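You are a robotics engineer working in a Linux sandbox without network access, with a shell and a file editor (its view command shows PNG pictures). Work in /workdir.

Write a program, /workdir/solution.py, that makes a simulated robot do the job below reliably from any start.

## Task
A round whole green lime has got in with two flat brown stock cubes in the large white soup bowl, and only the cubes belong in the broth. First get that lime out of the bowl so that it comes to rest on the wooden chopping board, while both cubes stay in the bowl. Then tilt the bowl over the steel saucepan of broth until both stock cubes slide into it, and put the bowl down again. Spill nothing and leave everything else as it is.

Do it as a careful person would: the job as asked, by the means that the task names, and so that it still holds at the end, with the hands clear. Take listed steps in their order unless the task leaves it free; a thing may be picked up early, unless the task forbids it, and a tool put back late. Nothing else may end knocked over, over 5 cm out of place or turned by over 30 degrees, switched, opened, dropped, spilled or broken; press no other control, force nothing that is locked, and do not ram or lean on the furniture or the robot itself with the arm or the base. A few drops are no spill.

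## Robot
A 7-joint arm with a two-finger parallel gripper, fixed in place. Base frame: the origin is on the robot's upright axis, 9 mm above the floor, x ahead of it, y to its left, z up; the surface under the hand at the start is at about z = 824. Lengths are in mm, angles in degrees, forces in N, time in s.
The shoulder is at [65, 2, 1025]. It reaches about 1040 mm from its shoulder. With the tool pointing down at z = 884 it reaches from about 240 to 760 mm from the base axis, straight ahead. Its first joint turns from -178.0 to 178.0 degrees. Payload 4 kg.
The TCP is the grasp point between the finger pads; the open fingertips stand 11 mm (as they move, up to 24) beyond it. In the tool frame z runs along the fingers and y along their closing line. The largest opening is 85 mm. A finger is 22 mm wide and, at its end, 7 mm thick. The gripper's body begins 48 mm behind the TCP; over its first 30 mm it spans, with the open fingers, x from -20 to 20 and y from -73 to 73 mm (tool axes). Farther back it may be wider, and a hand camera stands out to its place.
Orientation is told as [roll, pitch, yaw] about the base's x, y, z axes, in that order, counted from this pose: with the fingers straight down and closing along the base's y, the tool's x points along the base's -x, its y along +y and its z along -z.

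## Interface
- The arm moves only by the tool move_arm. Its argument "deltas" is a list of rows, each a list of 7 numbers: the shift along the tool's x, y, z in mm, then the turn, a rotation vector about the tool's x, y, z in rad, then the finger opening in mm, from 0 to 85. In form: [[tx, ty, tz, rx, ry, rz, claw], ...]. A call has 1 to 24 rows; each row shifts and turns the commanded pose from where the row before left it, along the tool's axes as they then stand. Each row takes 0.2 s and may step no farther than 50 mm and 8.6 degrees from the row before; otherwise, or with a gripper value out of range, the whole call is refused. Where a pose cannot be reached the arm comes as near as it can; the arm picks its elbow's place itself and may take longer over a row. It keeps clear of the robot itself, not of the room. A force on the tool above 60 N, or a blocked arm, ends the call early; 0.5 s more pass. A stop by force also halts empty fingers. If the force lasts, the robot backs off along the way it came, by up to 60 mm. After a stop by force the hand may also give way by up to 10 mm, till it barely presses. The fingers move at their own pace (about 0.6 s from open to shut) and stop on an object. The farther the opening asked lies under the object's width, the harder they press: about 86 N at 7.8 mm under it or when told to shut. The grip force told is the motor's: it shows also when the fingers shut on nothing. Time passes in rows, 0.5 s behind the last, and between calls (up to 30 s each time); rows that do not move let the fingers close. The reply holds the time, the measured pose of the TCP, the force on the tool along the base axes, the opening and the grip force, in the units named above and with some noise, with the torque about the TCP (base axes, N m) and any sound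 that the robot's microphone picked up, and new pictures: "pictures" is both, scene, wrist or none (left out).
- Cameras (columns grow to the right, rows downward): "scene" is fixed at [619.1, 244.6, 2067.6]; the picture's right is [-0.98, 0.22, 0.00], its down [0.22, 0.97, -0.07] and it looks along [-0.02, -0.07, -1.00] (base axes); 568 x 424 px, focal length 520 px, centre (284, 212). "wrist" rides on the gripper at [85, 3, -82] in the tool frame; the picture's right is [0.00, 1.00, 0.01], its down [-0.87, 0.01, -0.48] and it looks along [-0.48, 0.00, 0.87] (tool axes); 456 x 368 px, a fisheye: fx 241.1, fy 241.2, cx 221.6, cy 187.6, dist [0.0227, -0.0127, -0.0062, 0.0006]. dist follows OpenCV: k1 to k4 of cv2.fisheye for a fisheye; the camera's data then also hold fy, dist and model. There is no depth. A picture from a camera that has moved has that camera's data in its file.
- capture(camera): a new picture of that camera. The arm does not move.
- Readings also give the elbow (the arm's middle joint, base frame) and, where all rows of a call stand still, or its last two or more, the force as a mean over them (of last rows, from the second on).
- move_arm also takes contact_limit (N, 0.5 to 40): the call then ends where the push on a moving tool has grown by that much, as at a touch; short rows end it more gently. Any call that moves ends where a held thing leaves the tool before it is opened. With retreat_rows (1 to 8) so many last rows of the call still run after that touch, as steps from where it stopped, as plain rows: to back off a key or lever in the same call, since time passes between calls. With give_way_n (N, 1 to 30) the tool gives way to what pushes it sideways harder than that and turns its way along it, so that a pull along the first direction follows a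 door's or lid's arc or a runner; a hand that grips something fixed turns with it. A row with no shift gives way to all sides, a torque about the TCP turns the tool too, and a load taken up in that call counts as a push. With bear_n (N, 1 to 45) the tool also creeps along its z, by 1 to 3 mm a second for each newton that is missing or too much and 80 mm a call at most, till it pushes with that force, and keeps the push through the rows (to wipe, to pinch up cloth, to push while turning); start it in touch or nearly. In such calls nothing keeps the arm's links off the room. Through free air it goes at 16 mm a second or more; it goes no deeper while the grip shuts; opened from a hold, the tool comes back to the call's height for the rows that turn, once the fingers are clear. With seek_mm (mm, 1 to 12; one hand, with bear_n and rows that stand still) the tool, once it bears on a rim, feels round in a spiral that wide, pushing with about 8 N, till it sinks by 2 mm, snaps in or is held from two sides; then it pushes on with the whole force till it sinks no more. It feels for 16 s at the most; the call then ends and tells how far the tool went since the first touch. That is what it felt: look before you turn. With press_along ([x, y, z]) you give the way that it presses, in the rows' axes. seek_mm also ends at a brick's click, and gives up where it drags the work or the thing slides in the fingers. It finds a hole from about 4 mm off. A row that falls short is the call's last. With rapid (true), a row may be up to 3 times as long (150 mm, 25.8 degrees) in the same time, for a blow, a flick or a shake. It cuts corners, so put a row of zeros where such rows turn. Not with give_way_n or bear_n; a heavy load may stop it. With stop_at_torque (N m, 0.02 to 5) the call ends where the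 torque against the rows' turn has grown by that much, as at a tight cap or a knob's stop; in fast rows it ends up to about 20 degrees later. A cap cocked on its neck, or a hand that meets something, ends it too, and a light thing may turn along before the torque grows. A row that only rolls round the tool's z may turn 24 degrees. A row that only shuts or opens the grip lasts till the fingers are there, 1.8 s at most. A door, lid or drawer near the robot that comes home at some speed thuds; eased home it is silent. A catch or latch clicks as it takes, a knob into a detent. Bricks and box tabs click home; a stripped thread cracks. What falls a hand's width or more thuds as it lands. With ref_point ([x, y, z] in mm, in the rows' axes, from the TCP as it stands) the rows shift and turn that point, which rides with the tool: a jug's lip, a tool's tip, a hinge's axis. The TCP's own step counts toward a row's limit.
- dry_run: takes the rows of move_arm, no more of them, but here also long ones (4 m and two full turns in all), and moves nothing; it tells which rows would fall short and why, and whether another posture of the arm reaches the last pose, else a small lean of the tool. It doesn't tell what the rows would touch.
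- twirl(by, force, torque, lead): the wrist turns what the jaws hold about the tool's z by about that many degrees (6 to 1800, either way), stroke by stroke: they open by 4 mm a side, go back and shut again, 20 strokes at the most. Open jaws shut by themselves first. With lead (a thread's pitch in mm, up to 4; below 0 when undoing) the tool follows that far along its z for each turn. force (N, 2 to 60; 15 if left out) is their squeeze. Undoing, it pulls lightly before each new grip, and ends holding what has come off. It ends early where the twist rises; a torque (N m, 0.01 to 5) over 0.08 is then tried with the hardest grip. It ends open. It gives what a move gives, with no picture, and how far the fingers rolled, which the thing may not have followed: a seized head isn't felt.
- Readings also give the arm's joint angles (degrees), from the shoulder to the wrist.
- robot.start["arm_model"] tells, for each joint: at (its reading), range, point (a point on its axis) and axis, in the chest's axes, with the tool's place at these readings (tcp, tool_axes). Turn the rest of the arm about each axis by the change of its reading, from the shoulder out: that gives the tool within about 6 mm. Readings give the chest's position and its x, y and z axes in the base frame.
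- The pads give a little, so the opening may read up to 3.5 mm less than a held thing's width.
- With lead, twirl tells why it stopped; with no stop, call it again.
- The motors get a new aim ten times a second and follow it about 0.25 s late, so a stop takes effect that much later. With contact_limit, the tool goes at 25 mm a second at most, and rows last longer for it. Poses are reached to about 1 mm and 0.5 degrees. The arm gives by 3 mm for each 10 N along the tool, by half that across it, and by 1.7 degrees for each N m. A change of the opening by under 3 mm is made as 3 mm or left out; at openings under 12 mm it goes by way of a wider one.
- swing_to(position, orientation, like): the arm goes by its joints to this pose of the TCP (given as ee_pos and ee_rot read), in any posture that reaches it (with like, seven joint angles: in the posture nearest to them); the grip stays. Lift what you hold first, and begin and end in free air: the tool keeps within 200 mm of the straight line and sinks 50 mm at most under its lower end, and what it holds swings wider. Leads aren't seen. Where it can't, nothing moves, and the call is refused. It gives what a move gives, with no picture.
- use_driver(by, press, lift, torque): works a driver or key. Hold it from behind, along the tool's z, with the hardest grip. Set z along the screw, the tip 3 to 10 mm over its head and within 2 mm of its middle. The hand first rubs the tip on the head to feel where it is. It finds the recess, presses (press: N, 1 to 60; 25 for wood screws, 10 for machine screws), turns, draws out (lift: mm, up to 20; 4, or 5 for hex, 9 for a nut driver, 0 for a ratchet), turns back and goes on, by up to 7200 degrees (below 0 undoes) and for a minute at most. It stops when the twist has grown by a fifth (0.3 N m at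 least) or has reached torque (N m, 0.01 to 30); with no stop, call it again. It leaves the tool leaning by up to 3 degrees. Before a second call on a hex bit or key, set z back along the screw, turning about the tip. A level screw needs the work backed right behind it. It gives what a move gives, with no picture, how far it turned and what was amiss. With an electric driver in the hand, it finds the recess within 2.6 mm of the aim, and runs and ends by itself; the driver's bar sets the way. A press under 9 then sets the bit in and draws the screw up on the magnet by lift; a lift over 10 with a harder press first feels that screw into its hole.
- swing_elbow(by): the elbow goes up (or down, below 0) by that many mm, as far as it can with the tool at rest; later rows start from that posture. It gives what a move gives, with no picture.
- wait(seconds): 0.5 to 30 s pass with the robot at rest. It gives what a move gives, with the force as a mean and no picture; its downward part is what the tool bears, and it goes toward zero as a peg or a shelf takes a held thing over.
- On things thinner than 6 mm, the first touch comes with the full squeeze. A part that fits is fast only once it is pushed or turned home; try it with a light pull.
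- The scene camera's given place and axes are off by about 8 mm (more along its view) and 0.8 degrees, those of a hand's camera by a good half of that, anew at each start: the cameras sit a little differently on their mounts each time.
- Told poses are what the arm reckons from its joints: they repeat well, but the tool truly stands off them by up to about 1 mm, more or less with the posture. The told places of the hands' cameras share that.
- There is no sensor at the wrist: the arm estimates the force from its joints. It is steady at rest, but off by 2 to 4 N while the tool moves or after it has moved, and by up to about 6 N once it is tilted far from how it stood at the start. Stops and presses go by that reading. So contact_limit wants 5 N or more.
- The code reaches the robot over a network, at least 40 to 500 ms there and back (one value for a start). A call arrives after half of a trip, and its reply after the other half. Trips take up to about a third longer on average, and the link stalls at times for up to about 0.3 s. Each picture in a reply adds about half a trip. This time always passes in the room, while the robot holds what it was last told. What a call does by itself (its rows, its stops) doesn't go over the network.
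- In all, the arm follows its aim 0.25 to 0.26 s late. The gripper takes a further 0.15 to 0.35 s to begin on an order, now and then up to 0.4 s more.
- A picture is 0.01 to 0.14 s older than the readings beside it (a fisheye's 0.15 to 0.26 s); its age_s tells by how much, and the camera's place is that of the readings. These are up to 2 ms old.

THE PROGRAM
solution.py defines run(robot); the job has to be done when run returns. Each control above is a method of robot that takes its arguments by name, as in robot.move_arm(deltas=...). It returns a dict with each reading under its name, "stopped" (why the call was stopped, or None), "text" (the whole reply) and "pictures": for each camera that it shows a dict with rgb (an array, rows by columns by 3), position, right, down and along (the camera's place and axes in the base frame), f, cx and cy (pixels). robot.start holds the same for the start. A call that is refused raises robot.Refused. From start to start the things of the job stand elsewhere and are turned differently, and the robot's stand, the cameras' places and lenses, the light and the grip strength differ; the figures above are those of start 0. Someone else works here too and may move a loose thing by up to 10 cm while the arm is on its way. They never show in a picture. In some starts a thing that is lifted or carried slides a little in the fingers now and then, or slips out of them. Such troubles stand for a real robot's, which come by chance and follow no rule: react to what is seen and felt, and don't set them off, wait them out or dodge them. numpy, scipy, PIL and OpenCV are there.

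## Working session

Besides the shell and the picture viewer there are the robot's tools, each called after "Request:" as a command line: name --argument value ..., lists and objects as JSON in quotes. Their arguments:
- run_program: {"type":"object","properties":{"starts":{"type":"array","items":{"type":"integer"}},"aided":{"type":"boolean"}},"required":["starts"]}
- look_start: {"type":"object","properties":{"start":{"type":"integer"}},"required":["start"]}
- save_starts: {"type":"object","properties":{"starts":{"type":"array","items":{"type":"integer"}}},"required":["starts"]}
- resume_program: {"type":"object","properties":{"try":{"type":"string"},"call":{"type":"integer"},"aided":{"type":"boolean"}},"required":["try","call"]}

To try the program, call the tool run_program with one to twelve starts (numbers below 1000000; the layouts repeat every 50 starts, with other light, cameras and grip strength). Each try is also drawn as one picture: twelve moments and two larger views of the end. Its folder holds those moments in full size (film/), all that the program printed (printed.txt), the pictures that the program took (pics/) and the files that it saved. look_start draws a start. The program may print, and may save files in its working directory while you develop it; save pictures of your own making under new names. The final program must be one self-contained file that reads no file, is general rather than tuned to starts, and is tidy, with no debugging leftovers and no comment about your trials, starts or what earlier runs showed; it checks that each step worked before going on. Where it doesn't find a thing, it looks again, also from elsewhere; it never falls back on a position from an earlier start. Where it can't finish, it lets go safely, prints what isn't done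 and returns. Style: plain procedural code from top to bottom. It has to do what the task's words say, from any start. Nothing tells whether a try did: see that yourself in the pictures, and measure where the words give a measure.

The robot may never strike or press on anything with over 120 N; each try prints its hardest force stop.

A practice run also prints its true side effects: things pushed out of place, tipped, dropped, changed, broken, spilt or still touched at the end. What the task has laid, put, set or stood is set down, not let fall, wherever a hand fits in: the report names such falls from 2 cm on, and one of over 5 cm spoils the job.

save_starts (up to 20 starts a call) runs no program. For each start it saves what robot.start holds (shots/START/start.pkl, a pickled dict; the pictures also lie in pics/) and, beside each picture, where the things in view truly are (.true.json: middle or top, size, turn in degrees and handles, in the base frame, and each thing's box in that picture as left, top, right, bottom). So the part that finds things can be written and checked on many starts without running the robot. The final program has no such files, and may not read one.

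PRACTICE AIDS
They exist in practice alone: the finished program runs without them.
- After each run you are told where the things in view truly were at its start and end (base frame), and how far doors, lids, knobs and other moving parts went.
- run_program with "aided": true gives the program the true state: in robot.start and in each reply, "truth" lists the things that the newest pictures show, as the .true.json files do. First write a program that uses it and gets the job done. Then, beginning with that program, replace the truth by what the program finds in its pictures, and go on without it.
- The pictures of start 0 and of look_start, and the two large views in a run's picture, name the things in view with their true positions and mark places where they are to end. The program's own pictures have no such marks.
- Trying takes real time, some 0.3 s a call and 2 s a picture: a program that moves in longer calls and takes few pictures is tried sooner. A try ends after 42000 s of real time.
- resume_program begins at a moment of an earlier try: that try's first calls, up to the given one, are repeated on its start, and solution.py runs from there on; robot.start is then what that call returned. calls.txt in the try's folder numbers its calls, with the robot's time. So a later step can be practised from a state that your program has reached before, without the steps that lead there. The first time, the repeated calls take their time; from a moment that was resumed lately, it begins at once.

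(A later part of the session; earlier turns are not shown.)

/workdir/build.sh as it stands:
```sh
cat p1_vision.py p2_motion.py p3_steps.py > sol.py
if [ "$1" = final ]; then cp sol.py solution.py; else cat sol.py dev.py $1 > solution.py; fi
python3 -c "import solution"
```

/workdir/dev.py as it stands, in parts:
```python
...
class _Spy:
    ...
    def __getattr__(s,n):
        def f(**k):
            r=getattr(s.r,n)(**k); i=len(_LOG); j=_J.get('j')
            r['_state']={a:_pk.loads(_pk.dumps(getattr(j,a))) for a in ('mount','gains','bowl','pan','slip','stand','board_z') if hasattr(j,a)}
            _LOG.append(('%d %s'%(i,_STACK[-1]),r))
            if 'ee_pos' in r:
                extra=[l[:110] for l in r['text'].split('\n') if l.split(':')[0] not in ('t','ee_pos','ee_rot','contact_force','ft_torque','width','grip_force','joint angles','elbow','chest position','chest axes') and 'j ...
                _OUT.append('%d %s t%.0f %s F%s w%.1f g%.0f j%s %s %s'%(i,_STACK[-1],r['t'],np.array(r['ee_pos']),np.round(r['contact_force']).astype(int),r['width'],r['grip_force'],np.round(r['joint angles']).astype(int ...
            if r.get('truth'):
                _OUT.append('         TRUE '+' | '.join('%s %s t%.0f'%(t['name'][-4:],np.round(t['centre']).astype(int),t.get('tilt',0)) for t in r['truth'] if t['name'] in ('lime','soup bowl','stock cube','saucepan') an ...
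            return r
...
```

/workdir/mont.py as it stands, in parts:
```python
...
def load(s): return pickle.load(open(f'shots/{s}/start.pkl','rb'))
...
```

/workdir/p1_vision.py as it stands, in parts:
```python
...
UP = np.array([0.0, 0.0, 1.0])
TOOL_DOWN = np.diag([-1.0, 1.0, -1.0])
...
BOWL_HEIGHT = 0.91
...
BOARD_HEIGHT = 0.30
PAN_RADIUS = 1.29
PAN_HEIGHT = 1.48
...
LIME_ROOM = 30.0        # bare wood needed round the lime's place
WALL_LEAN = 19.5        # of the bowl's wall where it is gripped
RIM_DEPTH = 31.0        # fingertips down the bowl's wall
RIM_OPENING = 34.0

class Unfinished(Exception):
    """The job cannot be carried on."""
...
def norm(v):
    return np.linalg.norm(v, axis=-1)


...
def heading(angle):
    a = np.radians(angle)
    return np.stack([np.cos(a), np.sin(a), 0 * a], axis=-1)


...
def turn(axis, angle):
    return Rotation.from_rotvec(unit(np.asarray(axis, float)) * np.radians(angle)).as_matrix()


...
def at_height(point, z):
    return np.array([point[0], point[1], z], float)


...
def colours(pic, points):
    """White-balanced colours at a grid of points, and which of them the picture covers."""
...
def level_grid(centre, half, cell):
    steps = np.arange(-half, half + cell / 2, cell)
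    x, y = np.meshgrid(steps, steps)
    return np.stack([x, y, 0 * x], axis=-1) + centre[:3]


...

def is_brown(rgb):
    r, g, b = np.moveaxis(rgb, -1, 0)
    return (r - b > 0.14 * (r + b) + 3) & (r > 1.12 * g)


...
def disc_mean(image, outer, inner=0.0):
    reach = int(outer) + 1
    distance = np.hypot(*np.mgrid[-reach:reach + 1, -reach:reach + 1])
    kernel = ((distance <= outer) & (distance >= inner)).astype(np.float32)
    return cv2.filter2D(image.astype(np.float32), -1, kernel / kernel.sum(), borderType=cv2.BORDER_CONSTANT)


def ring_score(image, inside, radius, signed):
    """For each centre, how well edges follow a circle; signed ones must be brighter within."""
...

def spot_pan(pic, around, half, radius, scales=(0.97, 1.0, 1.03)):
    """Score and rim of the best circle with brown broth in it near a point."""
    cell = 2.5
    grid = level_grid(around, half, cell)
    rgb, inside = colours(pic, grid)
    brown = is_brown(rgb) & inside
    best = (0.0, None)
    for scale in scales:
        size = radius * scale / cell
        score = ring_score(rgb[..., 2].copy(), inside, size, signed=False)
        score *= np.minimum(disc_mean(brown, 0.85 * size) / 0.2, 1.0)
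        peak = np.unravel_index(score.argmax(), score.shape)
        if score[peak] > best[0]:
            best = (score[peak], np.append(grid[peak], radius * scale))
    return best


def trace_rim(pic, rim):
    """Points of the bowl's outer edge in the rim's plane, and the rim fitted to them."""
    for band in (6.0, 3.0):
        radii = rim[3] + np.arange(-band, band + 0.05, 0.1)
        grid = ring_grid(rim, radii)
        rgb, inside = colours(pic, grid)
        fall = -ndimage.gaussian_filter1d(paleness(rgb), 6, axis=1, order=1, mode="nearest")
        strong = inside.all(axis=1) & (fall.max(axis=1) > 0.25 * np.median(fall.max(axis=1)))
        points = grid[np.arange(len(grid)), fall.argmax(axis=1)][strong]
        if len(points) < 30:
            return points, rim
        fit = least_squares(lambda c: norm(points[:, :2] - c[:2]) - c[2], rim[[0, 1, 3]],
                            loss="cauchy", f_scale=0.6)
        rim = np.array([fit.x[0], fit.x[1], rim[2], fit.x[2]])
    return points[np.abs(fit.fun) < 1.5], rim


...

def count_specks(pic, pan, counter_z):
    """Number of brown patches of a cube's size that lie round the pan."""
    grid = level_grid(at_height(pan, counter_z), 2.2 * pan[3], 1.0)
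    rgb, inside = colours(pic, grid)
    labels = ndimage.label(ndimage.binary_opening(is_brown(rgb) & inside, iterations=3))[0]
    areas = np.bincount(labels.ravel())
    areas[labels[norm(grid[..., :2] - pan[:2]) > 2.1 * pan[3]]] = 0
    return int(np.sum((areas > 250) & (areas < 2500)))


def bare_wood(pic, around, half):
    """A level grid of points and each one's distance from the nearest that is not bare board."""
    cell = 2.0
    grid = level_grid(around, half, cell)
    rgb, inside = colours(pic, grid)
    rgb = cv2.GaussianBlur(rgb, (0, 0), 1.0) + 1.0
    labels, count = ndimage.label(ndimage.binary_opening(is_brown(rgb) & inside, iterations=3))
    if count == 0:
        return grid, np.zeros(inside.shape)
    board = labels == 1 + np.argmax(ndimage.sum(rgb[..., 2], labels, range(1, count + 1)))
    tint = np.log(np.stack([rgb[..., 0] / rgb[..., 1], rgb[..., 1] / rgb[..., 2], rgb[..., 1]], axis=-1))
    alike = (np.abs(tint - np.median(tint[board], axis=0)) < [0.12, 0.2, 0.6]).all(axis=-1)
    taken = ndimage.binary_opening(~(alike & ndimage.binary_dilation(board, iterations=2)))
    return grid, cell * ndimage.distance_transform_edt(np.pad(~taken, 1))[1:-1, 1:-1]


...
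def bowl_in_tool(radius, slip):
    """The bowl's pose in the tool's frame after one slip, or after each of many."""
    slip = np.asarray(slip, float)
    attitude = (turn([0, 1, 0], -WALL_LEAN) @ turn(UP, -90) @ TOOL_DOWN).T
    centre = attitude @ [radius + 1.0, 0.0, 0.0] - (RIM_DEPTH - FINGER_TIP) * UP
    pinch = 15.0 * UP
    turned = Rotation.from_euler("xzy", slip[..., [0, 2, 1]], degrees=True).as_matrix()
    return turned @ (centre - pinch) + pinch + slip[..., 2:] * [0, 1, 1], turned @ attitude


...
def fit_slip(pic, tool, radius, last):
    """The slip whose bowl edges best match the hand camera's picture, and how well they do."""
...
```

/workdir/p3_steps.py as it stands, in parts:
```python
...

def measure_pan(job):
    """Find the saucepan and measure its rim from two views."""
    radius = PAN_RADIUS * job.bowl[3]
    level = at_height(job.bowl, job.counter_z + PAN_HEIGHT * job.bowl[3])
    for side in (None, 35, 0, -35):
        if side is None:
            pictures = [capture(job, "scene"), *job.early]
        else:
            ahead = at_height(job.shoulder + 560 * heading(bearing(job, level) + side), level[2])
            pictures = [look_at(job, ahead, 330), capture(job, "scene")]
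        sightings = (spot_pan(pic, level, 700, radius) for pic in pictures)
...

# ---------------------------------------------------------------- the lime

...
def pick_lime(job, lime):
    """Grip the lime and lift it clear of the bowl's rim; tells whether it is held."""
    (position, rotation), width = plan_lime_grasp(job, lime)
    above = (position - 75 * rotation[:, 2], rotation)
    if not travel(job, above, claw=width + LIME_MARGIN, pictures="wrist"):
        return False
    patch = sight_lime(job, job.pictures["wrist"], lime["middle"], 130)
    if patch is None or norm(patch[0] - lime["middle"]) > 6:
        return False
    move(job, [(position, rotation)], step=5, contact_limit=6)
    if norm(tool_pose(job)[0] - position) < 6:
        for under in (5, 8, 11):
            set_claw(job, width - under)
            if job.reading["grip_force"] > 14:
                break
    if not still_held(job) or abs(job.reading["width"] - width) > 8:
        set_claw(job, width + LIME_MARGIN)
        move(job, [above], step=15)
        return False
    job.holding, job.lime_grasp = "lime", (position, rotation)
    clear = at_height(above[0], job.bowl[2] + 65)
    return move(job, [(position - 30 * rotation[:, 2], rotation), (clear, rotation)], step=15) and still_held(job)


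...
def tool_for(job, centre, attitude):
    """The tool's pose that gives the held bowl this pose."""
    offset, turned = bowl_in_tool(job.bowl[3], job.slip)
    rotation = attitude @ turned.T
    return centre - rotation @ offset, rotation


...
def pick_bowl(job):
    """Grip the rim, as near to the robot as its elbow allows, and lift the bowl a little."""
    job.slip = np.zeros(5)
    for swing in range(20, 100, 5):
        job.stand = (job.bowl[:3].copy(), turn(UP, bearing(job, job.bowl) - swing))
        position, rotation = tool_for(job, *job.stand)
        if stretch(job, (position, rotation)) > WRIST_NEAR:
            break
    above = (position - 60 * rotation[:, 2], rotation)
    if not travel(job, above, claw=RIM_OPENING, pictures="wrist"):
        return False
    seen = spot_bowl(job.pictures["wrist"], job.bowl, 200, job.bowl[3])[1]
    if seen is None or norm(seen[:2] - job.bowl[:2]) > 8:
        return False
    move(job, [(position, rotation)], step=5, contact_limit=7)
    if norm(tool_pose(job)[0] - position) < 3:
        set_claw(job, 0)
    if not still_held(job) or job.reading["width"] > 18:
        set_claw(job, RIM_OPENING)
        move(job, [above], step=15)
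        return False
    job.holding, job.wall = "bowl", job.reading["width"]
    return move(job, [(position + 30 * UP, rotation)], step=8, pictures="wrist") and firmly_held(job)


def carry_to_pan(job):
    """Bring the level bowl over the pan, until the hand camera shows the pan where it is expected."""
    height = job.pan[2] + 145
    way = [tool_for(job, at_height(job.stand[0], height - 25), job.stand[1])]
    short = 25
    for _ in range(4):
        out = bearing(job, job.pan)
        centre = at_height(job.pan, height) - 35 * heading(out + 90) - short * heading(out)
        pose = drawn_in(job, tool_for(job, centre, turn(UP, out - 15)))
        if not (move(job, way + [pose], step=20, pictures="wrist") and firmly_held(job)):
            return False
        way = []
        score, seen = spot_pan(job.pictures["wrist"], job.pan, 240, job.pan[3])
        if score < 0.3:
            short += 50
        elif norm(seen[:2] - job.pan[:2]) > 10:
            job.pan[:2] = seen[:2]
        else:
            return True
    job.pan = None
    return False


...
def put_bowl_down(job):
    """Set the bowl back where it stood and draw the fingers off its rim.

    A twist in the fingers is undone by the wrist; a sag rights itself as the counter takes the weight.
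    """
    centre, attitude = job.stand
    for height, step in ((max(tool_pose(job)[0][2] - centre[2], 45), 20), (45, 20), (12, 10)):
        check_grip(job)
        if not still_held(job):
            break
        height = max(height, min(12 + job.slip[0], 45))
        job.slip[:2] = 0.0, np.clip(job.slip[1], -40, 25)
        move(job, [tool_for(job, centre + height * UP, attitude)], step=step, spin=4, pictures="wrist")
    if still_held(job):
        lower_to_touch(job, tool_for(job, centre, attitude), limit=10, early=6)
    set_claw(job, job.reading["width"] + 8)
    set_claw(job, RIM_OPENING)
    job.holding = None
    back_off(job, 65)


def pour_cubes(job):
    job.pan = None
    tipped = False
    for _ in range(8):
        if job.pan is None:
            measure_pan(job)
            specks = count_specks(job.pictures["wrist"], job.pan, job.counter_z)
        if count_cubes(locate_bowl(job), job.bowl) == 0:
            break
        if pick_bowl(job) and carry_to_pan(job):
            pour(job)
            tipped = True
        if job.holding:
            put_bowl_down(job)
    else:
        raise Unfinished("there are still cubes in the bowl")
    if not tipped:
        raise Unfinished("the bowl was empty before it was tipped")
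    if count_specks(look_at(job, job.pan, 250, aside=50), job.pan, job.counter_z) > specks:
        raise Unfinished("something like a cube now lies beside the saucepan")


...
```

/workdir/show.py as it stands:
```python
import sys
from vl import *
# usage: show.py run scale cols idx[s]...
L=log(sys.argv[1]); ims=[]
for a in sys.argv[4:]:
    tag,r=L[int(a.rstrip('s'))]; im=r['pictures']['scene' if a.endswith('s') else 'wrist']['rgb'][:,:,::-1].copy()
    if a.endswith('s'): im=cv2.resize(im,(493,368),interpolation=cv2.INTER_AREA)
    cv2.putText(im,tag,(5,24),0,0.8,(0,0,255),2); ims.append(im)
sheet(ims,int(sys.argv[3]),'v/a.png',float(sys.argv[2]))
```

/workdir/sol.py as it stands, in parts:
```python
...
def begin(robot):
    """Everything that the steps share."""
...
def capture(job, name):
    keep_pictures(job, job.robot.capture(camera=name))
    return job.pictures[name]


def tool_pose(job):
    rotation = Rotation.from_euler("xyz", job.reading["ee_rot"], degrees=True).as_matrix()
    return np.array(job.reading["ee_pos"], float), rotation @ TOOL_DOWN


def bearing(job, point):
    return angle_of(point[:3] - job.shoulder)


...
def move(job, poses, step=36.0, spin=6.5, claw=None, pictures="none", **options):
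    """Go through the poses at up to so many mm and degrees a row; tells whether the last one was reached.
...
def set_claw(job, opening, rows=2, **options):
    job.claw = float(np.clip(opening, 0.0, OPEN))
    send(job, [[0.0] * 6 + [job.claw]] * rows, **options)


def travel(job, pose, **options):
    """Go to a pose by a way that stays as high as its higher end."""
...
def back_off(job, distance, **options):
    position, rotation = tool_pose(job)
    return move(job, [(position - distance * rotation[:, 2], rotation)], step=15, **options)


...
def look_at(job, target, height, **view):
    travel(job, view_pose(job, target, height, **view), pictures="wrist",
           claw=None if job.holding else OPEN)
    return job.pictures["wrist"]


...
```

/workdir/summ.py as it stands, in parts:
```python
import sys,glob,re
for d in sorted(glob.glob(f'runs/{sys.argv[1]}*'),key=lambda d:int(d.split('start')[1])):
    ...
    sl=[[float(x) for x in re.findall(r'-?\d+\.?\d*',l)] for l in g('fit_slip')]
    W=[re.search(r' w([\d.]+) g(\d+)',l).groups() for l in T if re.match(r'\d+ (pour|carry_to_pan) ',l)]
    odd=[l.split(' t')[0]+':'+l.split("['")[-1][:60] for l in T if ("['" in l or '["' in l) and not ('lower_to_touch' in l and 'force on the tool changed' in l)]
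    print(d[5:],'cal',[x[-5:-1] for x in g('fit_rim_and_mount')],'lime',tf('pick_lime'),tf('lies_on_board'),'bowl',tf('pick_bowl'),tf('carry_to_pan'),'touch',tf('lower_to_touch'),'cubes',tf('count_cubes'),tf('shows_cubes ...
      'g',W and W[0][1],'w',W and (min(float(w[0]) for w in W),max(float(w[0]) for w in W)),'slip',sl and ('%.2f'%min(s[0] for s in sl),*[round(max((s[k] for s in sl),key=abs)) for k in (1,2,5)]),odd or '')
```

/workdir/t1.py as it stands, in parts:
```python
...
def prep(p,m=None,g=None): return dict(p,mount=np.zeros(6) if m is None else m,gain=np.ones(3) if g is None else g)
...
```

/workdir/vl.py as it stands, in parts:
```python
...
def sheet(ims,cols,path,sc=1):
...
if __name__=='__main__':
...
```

```bash
cd /workdir && cat > x1.py <<'E'

def _run(robot):
    global RIM_DEPTH, WALL_LEAN
    job=begin(robot) if 'arm_model' in robot.start else None
    T=lambda n='soup bowl':[t for t in job.reading['truth'] if t['name']==n]
    print(T()[0])
    for d,lean in ((22,15),(26,17),(34,21),(37,23),(40,25),(43,27),(46,29)):
        RIM_DEPTH,WALL_LEAN=d,lean
        b=T()[0]; job.bowl=np.array([*b['centre'][:2],b['foot_top_z'][1],69.6]); c0=np.array(b['centre'])
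        job.slip=np.zeros(5); job.stand=(job.bowl[:3].copy(),turn(UP,bearing(job,job.bowl)-45))
        p,R=tool_for(job,*job.stand)
        travel(job,(p-60*R[:,2],R),claw=30)
        move(job,[(p,R)],step=5,contact_limit=7,pictures='wrist'); s=job.reading['stopped']; c1=np.array(T()[0]['centre'])-c0
        set_claw(job,0); c2=np.array(T()[0]['centre'])-c0; t2=T()[0]['tilt']; w=job.reading['width']; F=job.reading['contact_force']
        move(job,[(p+20*UP,R)],step=8,pictures='wrist'); c3=np.array(T()[0]['centre'])-c0-(tool_pose(job)[0]-p)
        print(d,lean,s,c1,'shut',c2,t2,w,F,'lift',c3,T()[0]['tilt'],job.reading['width'],job.reading['grip_force'],fit_slip(job.pictures['wrist'],tool_pose(job),69.6,job.slip),[np.round(np.array(t['centre'])-T()[0]['centre']) for t in T('stock cube')])
        move(job,[(p+1*UP,R)],step=5); set_claw(job,30); move(job,[(p-60*R[:,2],R)],step=15,pictures='wrist')
E
sh build.sh x1.py; sed -n 25,30p runs/011_start13/calls.txt | cut -c1-150; python3 show.py 011_start11 1 2 26 47
```

```text
25 67.3 s move_arm
26 69.0 s move_arm
27 72.8 s move_arm
28 75.7 s move_arm
29 78.8 s move_arm
30 80.2 s move_arm
```

Request:
resume_program --try "011_start13" --call 27 --aided true

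```text
start 13: the program ran to its end; ended at 160 s after 49 calls; force stops 0; side effects: none; picture: runs/012_start13/film.png
truly, at the start (base frame, mm): lime middle [367.0, 136.0, 864.0], turned -86.0 degrees; chopping board top [651.0, 92.0, 847.0], turned -96.0 degrees; soup bowl middle [365.0, 159.0, 858.0], turned -86.0 degrees; saucepan middle [568.0, 551.0, 880.0], turned 88.0 degrees; stock cube middle [382.0, 160.0, 840.0], turned -87.0 degrees; stock cube middle [349.0, 158.0, 840.0], turned -85.0 degrees; lemongrass stalk middle [505.0, -142.0, 831.0], turned -3.0 degrees; lemongrass stalk middle [498.0, -192.0, 831.0], turned -9.0 degrees; pressed lime half middle [472.0, -269.0, 842.0], turned -16.0 degrees
truly, at the end (base frame, mm): lime middle [700.0, -41.0, 869.0], turned -86.0 degrees; chopping board top [651.0, 92.0, 847.0], turned -96.0 degrees; soup bowl middle [370.0, 161.0, 858.0], turned -86.0 degrees; saucepan middle [568.0, 551.0, 880.0], turned 88.0 degrees; stock cube middle [389.0, 161.0, 840.0], turned -87.0 degrees; stock cube middle [354.0, 161.0, 840.0], turned -85.0 degrees; four zone key middle [261.0, 406.0, 832.0], slid to -0.0 (shut 0.0, open 1.0); spring onion middle [547.0, 174.0, 855.0], turned -96.0 degrees; top utensil unit drawer middle [428.0, 87.0, 715.0], slid to 0.0 (shut 0.0, open 438.0); three zone key middle [258.0, 447.0, 832.0], slid to -0.0 (shut 0.0, open 1.0); spring onion middle [582.0, 152.0, 855.0], turned -96.0 degrees; two zone key middle [255.0, 489.0, 832.0], slid to -0.0 (shut 0.0, open 1.0); spring onion leaf middle [593.0, 53.0, 851.0], turned to 0.0 degrees (shut -70.0, open 70.0); spring onion leaf middle [601.0, 59.0, 850.0], turned to 0.0 degrees (shut -70.0, open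 70.0); teaspoon middle [617.0, 252.0, 854.0], turned -15.0 degrees; one zone key middle [252.0, 530.0, 832.0], slid to -0.0 (shut 0.0, open 1.0)
truly, parts that move: spring onion leaf turns from -70 (shut) to 70 (open) degrees: 0 at the start, 0 to 0 on the way, 0 at the end; spring onion leaf turns from -70 (shut) to 70 (open) degrees: 0 at the start, 0 to 0 on the way, 0 at the end; spring onion leaf turns from -70 (shut) to 70 (open) degrees: -0 at the start, -0 to -0 on the way, -0 at the end; spring onion leaf turns from -70 (shut) to 70 (open) degrees: -0 at the start, -0 to -0 on the way, -0 at the end; spring onion leaf turns from -70 (shut) to 70 (open) degrees: -0 at the start, -0 to -0 on the way, -0 at the end; spring onion leaf turns from -70 (shut) to 70 (open) degrees: -0 at the start, -0 to -0 on the way, -0 at the end; top utensil unit drawer slides from 0 (shut) to 438 (open) mm: 0 at the start, 0 to 0 on the way, 0 at the end; four zone key slides from 0 (shut) to 1 (open) mm: -0 at the start, -0 to -0 on the way, -0 at the end
{'name': 'soup bowl', 'centre': [365.0, 159.0, 858.0], 'size': [138.0, 136.0, 63.0], 'yaw': -86.0, 'tilt': 0, 'foot_top_z': [827.0, 890.0]}
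22 15 None [0. 0. 0.] shut [-2.  1.  0.] 0 3.6 [2.9, -2.5, 3.4] lift [-5.4  2.2 -6.8] 4 3.2 50.1 (0.7366103831750418, array([ 2.1,  0.2,  2.4, -3.4, -1.3])) [array([ 15.,   2., -20.]), array([-18.,   0., -18.])]
26 17 None [0. 0. 0.] shut [-1.  0.  1.] 0 9.9 [2.5, -2.8, 1.0] lift [-0.8  0.5 -1.4] 1 9.9 53.9 (0.7018782560591101, array([ 1.6, -0.4,  2.1, -0. , -4.3])) [array([ 16.,   2., -19.]), array([-18.,   0., -18.])]
34 21 None [0. 0. 0.] shut [0. 0. 2.] 1 9.7 [2.1, -2.0, 0.4] lift [1.2 0.2 2.7] 2 9.7 53.6 (0.6726649300572486, array([-2. ,  0. ,  2.3,  2.2, -3. ])) [array([ 17.,   1., -18.]), array([-16.,  -1., -19.])]
37 23 None [0. 0. 0.] shut [1. 0. 1.] 2 10.4 [1.5, -1.2, 0.5] lift [0.8 0.6 3.2] 2 10.4 53.5 (0.6813886453350324, array([-1.9,  0.3,  1.6,  2.1, -4.6])) [array([ 18.,   1., -18.]), array([-16.,   0., -19.])]
40 25 None [0. 0. 0.] shut [2. 0. 2.] 2 10.8 [1.7, 0.1, 0.4] lift [ 1.1 -1.3  3.7] 2 10.8 53.7 (0.6649015681047029, array([-1. , -0.2,  2.4,  0.5, -8.3])) [array([ 18.,   1., -18.]), array([-16.,   0., -19.])]
43 27 None [0. 0. 0.] shut [ 2. -1.  3.] 3 11.2 [1.9, -0.4, -1.2] lift [ 3.  -1.1  4.6] 4 11.2 54.0 (0.6432552641634558, array([-1.5, -1.6,  2.9,  1.8, -7.8])) [array([ 19.,   0., -18.]), array([-15.,  -1., -20.])]
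46 29 None [0. 0. 0.] shut [ 3. -1.  2.] 1 11.2 [1.7, -0.7, -0.6] lift [ 2.4 -1.1  4.2] 2 11.2 53.6 (0.5858501348633641, array([-0.7, -1.8,  3.1,  4.7, -3.5])) [array([ 19.,   0., -19.]), array([-16.,   0., -20.])]
```

View /workdir/v/a.png

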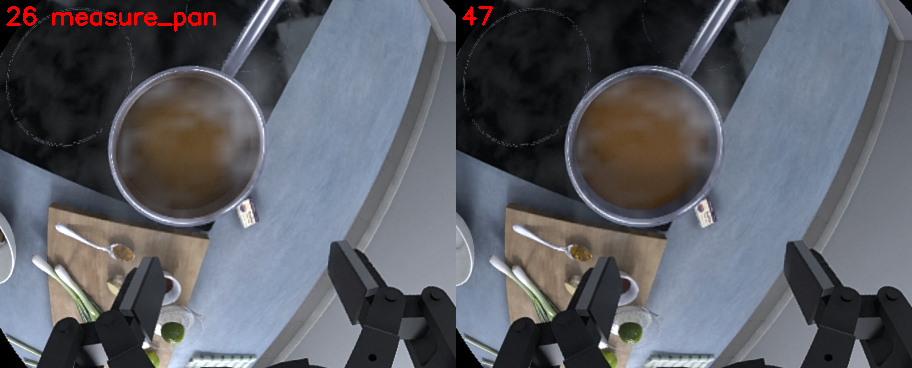

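```bash
cd /workdir && cat > t3.py <<'E'
from t1 import *
def sp2(pic, around, half, radius, scales=(0.97, 1.0, 1.03), lip=6):
    cell = 2.0
    grid = level_grid(around, half, cell)
    rgb, inside = colours(pic, grid)
    brown = is_brown(rgb) & inside
    best = (0.0, None)
    for scale in scales:
        size = radius * scale / cell
        score = sum(ring_score(rgb[..., 2].copy(), inside, size-d/cell, signed=False) for d in (0,lip))/2
        score *= np.minimum(disc_mean(brown, 0.85 * size) / 0.2, 1.0)
        peak = np.unravel_index(score.argmax(), score.shape)
        if score[peak] > best[0]:
            best = (score[peak], np.append(grid[peak], radius * scale))
    return best
E=[]
for d in sorted(glob.glob('runs/011*')):
    L=log(d[5:]+'/'[:0]) if False else pickle.load(open(d+'/log.pkl','rb'))
    k=0
    for t,r in L:
        if r.get('pictures') and 'wrist' in r['pictures'] and ('measure_pan' in t or 'carry_to' in t) and k<3:
            k+=1
            st=r['_state']; p=prep(r['pictures']['wrist'],st['mount'],st['gains']['wrist'])
            sp=[x for x in r['truth'] if x['name']=='saucepan'][0]; pr=sp['size'][1]/2; pc=np.array(sp['centre'])-heading(sp['yaw'])*(sp['size'][0]/2-pr); pc[2]=sp['foot_top_z'][1]
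            R=st['bowl'][3]; a=at_height(pc+[11,7,0],st['bowl'][2]+R*(PAN_HEIGHT-BOWL_HEIGHT))
            o=[spot_pan(p,a,240,R*PAN_RADIUS)]+[sp2(p,a,240,R*PAN_RADIUS,lip=l) for l in (4,6,8)]
            E.append([[s,norm(x[:2]-pc[:2]),x[3]-pr] for s,x in o])
            if k==1: print(d[5:],'dz %.1f dr %.1f'%(a[2]-pc[2],R*PAN_RADIUS-pr),end=' ')
            print('|',' '.join('%.2f/%.0f'%(s,norm(x[:2]-pc[:2])) for s,x in o),end=' ')
    print()
E=np.array(E); np.set_printoptions(precision=2); print(E.mean(0),E.max(0))
L=log('011_start11'); r=L[47][1]; st=r['_state']; p=prep(r['pictures']['wrist'],st['mount'],st['gains']['wrist']); pan=st['pan']
grid = level_grid(at_height(pan, st['bowl'][2]-64), 2.2 * pan[3], 1.0); rgb,inside=colours(p,grid)
lab,n=ndimage.label(ndimage.binary_opening(is_brown(rgb) & inside, iterations=3))
for i in range(1,n+1): print((lab==i).sum(),grid[lab==i].mean(0),rgb[lab==i].mean(0))
r=L[27][1]; p=prep(r['pictures']['wrist'],st['mount'],st['gains']['wrist']); rgb,_=colours(p,level_grid(st['bowl'][:3]-45*UP,40,1)); print(np.median(rgb[is_brown(rgb)],0),is_brown(rgb).sum())
E
python3 t3.py
```

```text
011_start11 dz 1.6 dr -2.3 | 0.70/9 0.74/11 0.75/9 0.72/9 | 0.73/12 0.76/11 0.76/7 0.74/7 | 0.54/9 0.54/9 0.55/9 0.54/11 
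011_start12 dz -1.3 dr -1.7 | 0.77/11 0.80/10 0.79/10 0.79/8 | 0.84/2 0.80/1 0.81/3 0.83/3 | 0.67/15 0.69/15 0.70/15 0.70/13 
011_start13 dz -0.3 dr -0.7 | 0.71/7 0.75/9 0.77/7 0.77/8 | 0.78/4 0.77/7 0.81/5 0.82/5 | 0.57/7 0.57/9 0.60/7 0.62/9 
011_start14 dz -0.4 dr -1.6 | 0.68/5 0.71/10 0.75/6 0.75/6 | 0.72/2 0.74/5 0.79/3 0.77/3 | 0.62/4 0.62/5 0.65/5 0.63/5 
011_start15 dz -0.8 dr -0.2 | 0.69/5 0.67/4 0.68/7 0.69/7 | 0.72/4 0.73/4 0.74/5 0.76/5 | 0.50/8 0.53/6 0.55/8 0.55/7 
011_start16 dz 0.2 dr -1.5 | 0.75/7 0.75/10 0.78/8 0.77/9 | 0.80/4 0.79/3 0.82/3 0.82/3 | 0.64/7 0.63/7 0.66/8 0.67/8 
011_start17 dz -0.5 dr -1.8 | 0.73/13 0.77/13 0.78/9 0.76/7 | 0.81/2 0.79/1 0.80/3 0.82/3 | 0.64/9 0.68/15 0.67/13 0.68/11 
011_start4 dz -1.1 dr -0.9 | 0.68/6 0.66/7 0.70/8 0.70/8 | 0.70/2 0.70/5 0.74/4 0.73/4 | 0.55/7 0.58/7 0.60/7 0.60/8 
011_start6 dz -1.0 dr -1.7 | 0.83/4 0.79/3 0.79/7 0.80/5 | 0.83/1 0.82/6 0.83/1 0.84/1 | 0.58/4 0.56/1 0.59/5 0.60/7 
011_start7 dz -0.6 dr -1.6 | 0.76/2 0.74/3 0.75/8 0.75/5 | 0.74/3 0.77/4 0.78/3 0.77/1 | 0.62/2 0.61/1 0.61/5 0.61/5 
011_start8 dz 0.4 dr -1.1 | 0.73/4 0.74/10 0.75/6 0.75/5 | 0.74/2 0.74/6 0.77/3 0.77/3 | 0.45/7 0.46/5 0.48/5 0.48/7 
011_start9 dz -0.7 dr -2.4 | 0.73/5 0.74/7 0.76/5 0.75/5 | 0.71/7 0.75/5 0.76/3 0.76/4 | 0.62/5 0.61/1 0.61/3 0.60/3 
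[[ 0.69  5.68 -3.58]
 [ 0.7   6.74 -3.66]
 [ 0.71  6.25 -4.12]
 [ 0.71  6.1  -2.91]] [[ 0.84 14.71 -1.07]
 [ 0.82 15.3  -1.55]
 [ 0.83 15.03 -2.44]
 [ 0.84 13.04 -0.89]]
1032 [487.59 209.27 851.95] [115.94  97.09  82.18]
1982 [558.92 209.6  851.95] [131.13 110.13  94.13]
93 [599.69 193.01 851.95] [91.81 72.26 50.5 ]
3771 [709.58 224.   851.95] [134.76 114.43  96.58]
452 [610.07 220.92 851.95] [135.2  113.93  98.35]
25690 [625.08 375.3  851.95] [89.09 65.28 46.56]
[84.84 62.16 45.26] 892
```

```bash
cd /workdir && sed -i 's/\[sp2(p,a,240,R\*PAN_RADIUS,lip=l) for l in (4,6,8)\]/[sp2(p,a,240,R*k_,(1.,),lip=l) for k_,l in ((1.31,0),(1.31,6),(1.31,8),(1.29,7),(1.33,8))]/; s/^L=log(.011_start11.).*/sys.exit()/' t3.py && python3 t3.py | tail -22
cat > t4.py <<'E'
from t1 import *
ims=[]
for run,i in (('011_start12',25),('011_start12',27),('011_start17',None),('011_start11',26)):
    L=log(run)
    t,r=L[i] if i else [x for x in L if 'carry' in x[0] and x[1].get('pictures')][0]
    st=r['_state']; p=prep(r['pictures']['wrist'],st['mount'],st['gains']['wrist'])
    sp=[x for x in r['truth'] if x['name']=='saucepan'][0]; pr=sp['size'][1]/2; pc=np.array(sp['centre'])-heading(sp['yaw'])*(sp['size'][0]/2-pr); pc[2]=sp['foot_top_z'][1]
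    g=level_grid(pc,130,.8); im=np.clip(colours(p,g)[0],0,255).astype(np.uint8)[:,:,::-1].copy()
    cv2.circle(im,(162,162),int(pr/.8),(0,0,255),1); ims.append(im)
sheet(ims,4,'v/a.png')
E
python3 t4.py
```

```text
011_start12 dz -1.3 dr -1.7 | 0.77/11 0.72/3 0.71/1 0.73/3 0.75/5 0.67/1 | 0.84/2 0.79/1 0.78/1 0.77/1 0.81/1 0.71/1 | 0.67/15 0.68/7 0.62/5 0.65/7 0.67/9 0.61/5 
011_start13 dz -0.3 dr -0.7 | 0.71/7 0.57/3 0.62/4 0.63/9 0.70/8 0.58/3 | 0.78/4 0.60/3 0.67/1 0.67/1 0.73/5 0.62/1 | 0.57/7 0.47/3 0.49/4 0.50/3 0.54/5 0.45/3 
011_start14 dz -0.4 dr -1.6 | 0.68/5 0.55/1 0.61/3 0.63/10 0.67/3 0.56/9 | 0.72/2 0.60/1 0.65/1 0.65/1 0.72/1 0.60/3 | 0.62/4 0.54/1 0.57/1 0.58/1 0.61/1 0.53/5 
011_start15 dz -0.8 dr -0.2 | 0.69/5 0.55/3 0.61/1 0.60/3 0.65/3 0.54/1 | 0.72/4 0.52/3 0.63/1 0.62/3 0.68/3 0.57/1 | 0.50/8 0.38/1 0.44/1 0.43/1 0.48/6 0.38/1 
011_start16 dz 0.2 dr -1.5 | 0.75/7 0.61/4 0.65/4 0.65/4 0.72/6 0.61/5 | 0.80/4 0.71/3 0.73/3 0.73/3 0.79/3 0.69/3 | 0.64/7 0.49/4 0.55/4 0.56/4 0.59/5 0.50/6 
011_start17 dz -0.5 dr -1.8 | 0.73/13 0.64/5 0.66/5 0.69/7 0.74/7 0.62/11 | 0.81/2 0.76/1 0.76/1 0.75/1 0.80/3 0.70/1 | 0.64/9 0.63/9 0.60/7 0.63/9 0.66/11 0.58/7 
011_start4 dz -1.1 dr -0.9 | 0.68/6 0.54/4 0.62/4 0.61/4 0.64/7 0.56/4 | 0.70/2 0.59/3 0.65/3 0.63/3 0.70/4 0.59/3 | 0.55/7 0.42/1 0.48/1 0.50/4 0.55/4 0.44/1 
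011_start6 dz -1.0 dr -1.7 | 0.83/4 0.75/5 0.74/3 0.73/3 0.78/5 0.67/3 | 0.83/1 0.77/1 0.76/1 0.78/1 0.83/1 0.69/3 | 0.58/4 0.52/1 0.54/1 0.53/1 0.55/3 0.51/3 
011_start7 dz -0.6 dr -1.6 | 0.76/2 0.69/3 0.70/3 0.70/5 0.74/5 0.63/3 | 0.74/3 0.64/1 0.68/1 0.70/1 0.76/1 0.62/1 | 0.62/2 0.55/1 0.59/1 0.57/3 0.61/3 0.54/1 
011_start8 dz 0.4 dr -1.1 | 0.73/4 0.66/5 0.67/1 0.68/5 0.72/5 0.63/1 | 0.74/2 0.68/1 0.71/1 0.69/1 0.74/3 0.66/1 | 0.45/7 0.40/1 0.42/1 0.42/1 0.45/3 0.38/1 
011_start9 dz -0.7 dr -2.4 | 0.73/5 0.62/3 0.65/4 0.68/5 0.74/5 0.59/1 | 0.71/7 0.61/4 0.65/5 0.70/4 0.75/4 0.61/5 | 0.62/5 0.59/1 0.59/1 0.59/3 0.61/3 0.55/1 
[[ 0.69  5.68 -3.58]
 [ 0.59  3.2  -0.03]
 [ 0.63  3.18 -0.03]
 [ 0.63  4.02 -0.03]
 [ 0.68  4.64 -1.45]
 [ 0.58  3.8   1.38]] [[ 0.84 14.71 -1.07]
 [ 0.79  9.06  1.31]
 [ 0.78 11.4   1.31]
 [ 0.78 10.3   1.31]
 [ 0.83 11.05 -0.17]
 [ 0.71 12.08  2.79]]
```

View /workdir/v/a.png

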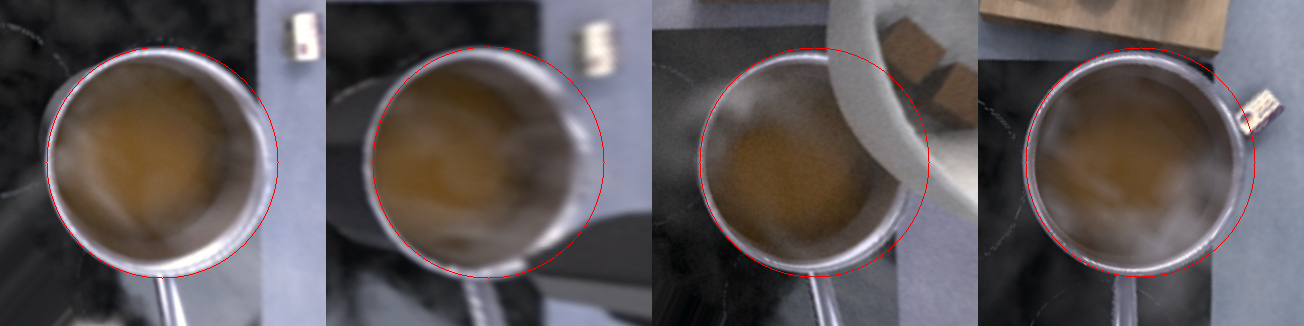

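```bash
cd /workdir && python3 - <<'E'
s=open('p1_vision.py').read()
s=s.replace("PAN_RADIUS = 1.29","PAN_RADIUS = 1.305").replace("WALL_LEAN = 19.5 ","WALL_LEAN = 25.0 ").replace("RIM_DEPTH = 31.0","RIM_DEPTH = 44.0").replace("RIM_OPENING = 34.0","RIM_OPENING = 30.0").replace("[radius + 1.0, 0.0, 0.0]","[radius + 3.0, 0.0, 0.0]")
a=s.index('def spot_pan'); b=s.index('def trace_rim')
s=s[:a]+'''def spot_pan(pic, around, half, radius):
    """Score and rim of the best two-edged circle with brown broth in it near a point."""
    cell, lip = 2.0, 6.0
    grid = level_grid(around, half, cell)
    rgb, inside = colours(pic, grid)
    score = np.mean([ring_score(rgb[..., 2].copy(), inside, size / cell, signed=False)
                     for size in (radius, radius - lip)], axis=0)
    score *= np.minimum(disc_mean(is_brown(rgb) & inside, 0.85 * radius / cell) / 0.2, 1.0)
    peak = np.unravel_index(score.argmax(), score.shape)
    return score[peak], np.append(grid[peak], radius)


'''+s[b:]
s=s.replace('''def is_brown(rgb):
    r, g, b = np.moveaxis(rgb, -1, 0)
    return (r - b > 0.14 * (r + b) + 3)''','''def is_brown(rgb, depth=0.14):
    r, g, b = np.moveaxis(rgb, -1, 0)
    return (r - b > depth * (r + b) + 3)''')
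a=s.index('def count_specks'); b=s.index('def bare_wood')
s=s[:a]+'''def shows_spill(before, after, pan):
    """Whether a brown patch has turned up beside the pan between two pictures from one place."""
    grid = level_grid(pan, 2 * pan[3], 1.0)
    rgb, inside = colours(after, grid)
    old = ndimage.binary_dilation(is_brown(colours(before, grid)[0], 0.1), iterations=4)
    beside = inside & (norm(grid[..., :2] - pan[:2]) > pan[3])
    return ndimage.binary_opening(is_brown(rgb, 0.22) & beside & ~old, iterations=3).any()


'''+s[b:]
open('p1_vision.py','w').write(s)

s=open('p3_steps.py').read()
a=s.index('def measure_pan'); b=s.index('# ---------------------------------------------------------------- the lime')
s=s[:a]+'''def locate_pan(job):
    """Find the saucepan and confirm its place from two views that agree."""
    radius = PAN_RADIUS * job.bowl[3]
    level = at_height(job.bowl, job.counter_z + PAN_HEIGHT * job.bowl[3])
    for side in (None, 35, 0, -35, 70):
        if side is None:
            pictures = [capture(job, "scene"), *job.early]
        else:
            ahead = at_height(job.shoulder + 560 * heading(bearing(job, level) + side), level[2])
            pictures = [look_at(job, ahead, 330), capture(job, "scene")]
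        sightings = (spot_pan(pic, level, 700, radius) for pic in pictures)
        rough = next((rim for score, rim in sightings if score > 0.42), None)
        if rough is None:
            continue
        scores, rims = zip(*(spot_pan(look_at(job, rough, 250, aside=aside), rough, 240, radius)
                             for aside in (-70, 50)))
        if min(scores) > 0.42 and norm(rims[1] - rims[0]) < 16:
            job.pan = rims[1]
            return
    raise Unfinished("the saucepan is not to be seen")


'''+s[b:]
s=s.replace('''            measure_pan(job)
            specks = count_specks(job.pictures["wrist"], job.pan, job.counter_z)
''','''            locate_pan(job)
            viewpoint, before = tool_pose(job), job.pictures["wrist"]
''').replace('''    if count_specks(look_at(job, job.pan, 250, aside=50), job.pan, job.counter_z) > specks:
''','''    travel(job, viewpoint, pictures="wrist")
    if shows_spill(before, job.pictures["wrist"], job.pan):
''').replace("if score < 0.3:","if score < 0.28:").replace("job.pan[:2]) > 10:","job.pan[:2]) > 14:").replace("position - 60 * rotation[:, 2]","position - 75 * rotation[:, 2]").replace("back_off(job, 65)","back_off(job, 75)")
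s=s.replace("(12, 10)):","(16, 10)):").replace("min(12 + job.slip[0], 45)","min(16 + job.slip[0], 45)")
open('p3_steps.py','w').write(s)
s=open('dev.py').read()
s=s.replace('count_specks','shows_spill').replace('measure_pan','locate_pan')
s=s.replace("""            if r.get('truth'):
""","""            if r.get('truth') and j is not None and j.holding=='bowl' and 'ee_pos' in r:
                Rt=Rotation.from_euler('xyz',r['ee_rot'],degrees=True).as_matrix()@TOOL_DOWN; c,A=bowl_in_tool(j.bowl[3],np.zeros(5))
                for t in r['truth']:
                    if t['name']=='soup bowl': _OUT[-1]+=' TRUESLIP %s tilt %.0f/%.0f'%((np.array(t['centre'])-r['ee_pos'])@Rt-(c-A[:,2]*.455*j.bowl[3]),t['tilt'],np.degrees(np.arccos((Rt@A)[2,2])))
            if r.get('truth'):
""")
open('dev.py','w').write(s)
s=open('summ.py').read()
s=s.replace("'specks',tf('count_specks')","'spill',tf('shows_spill')").replace("(pour|carry_to_pan) ","(pour|carry_to_pan|put_bowl_down) .* P ")
open('summ.py','w').write(s)
E
sh build.sh
```

```text
(no output)
```

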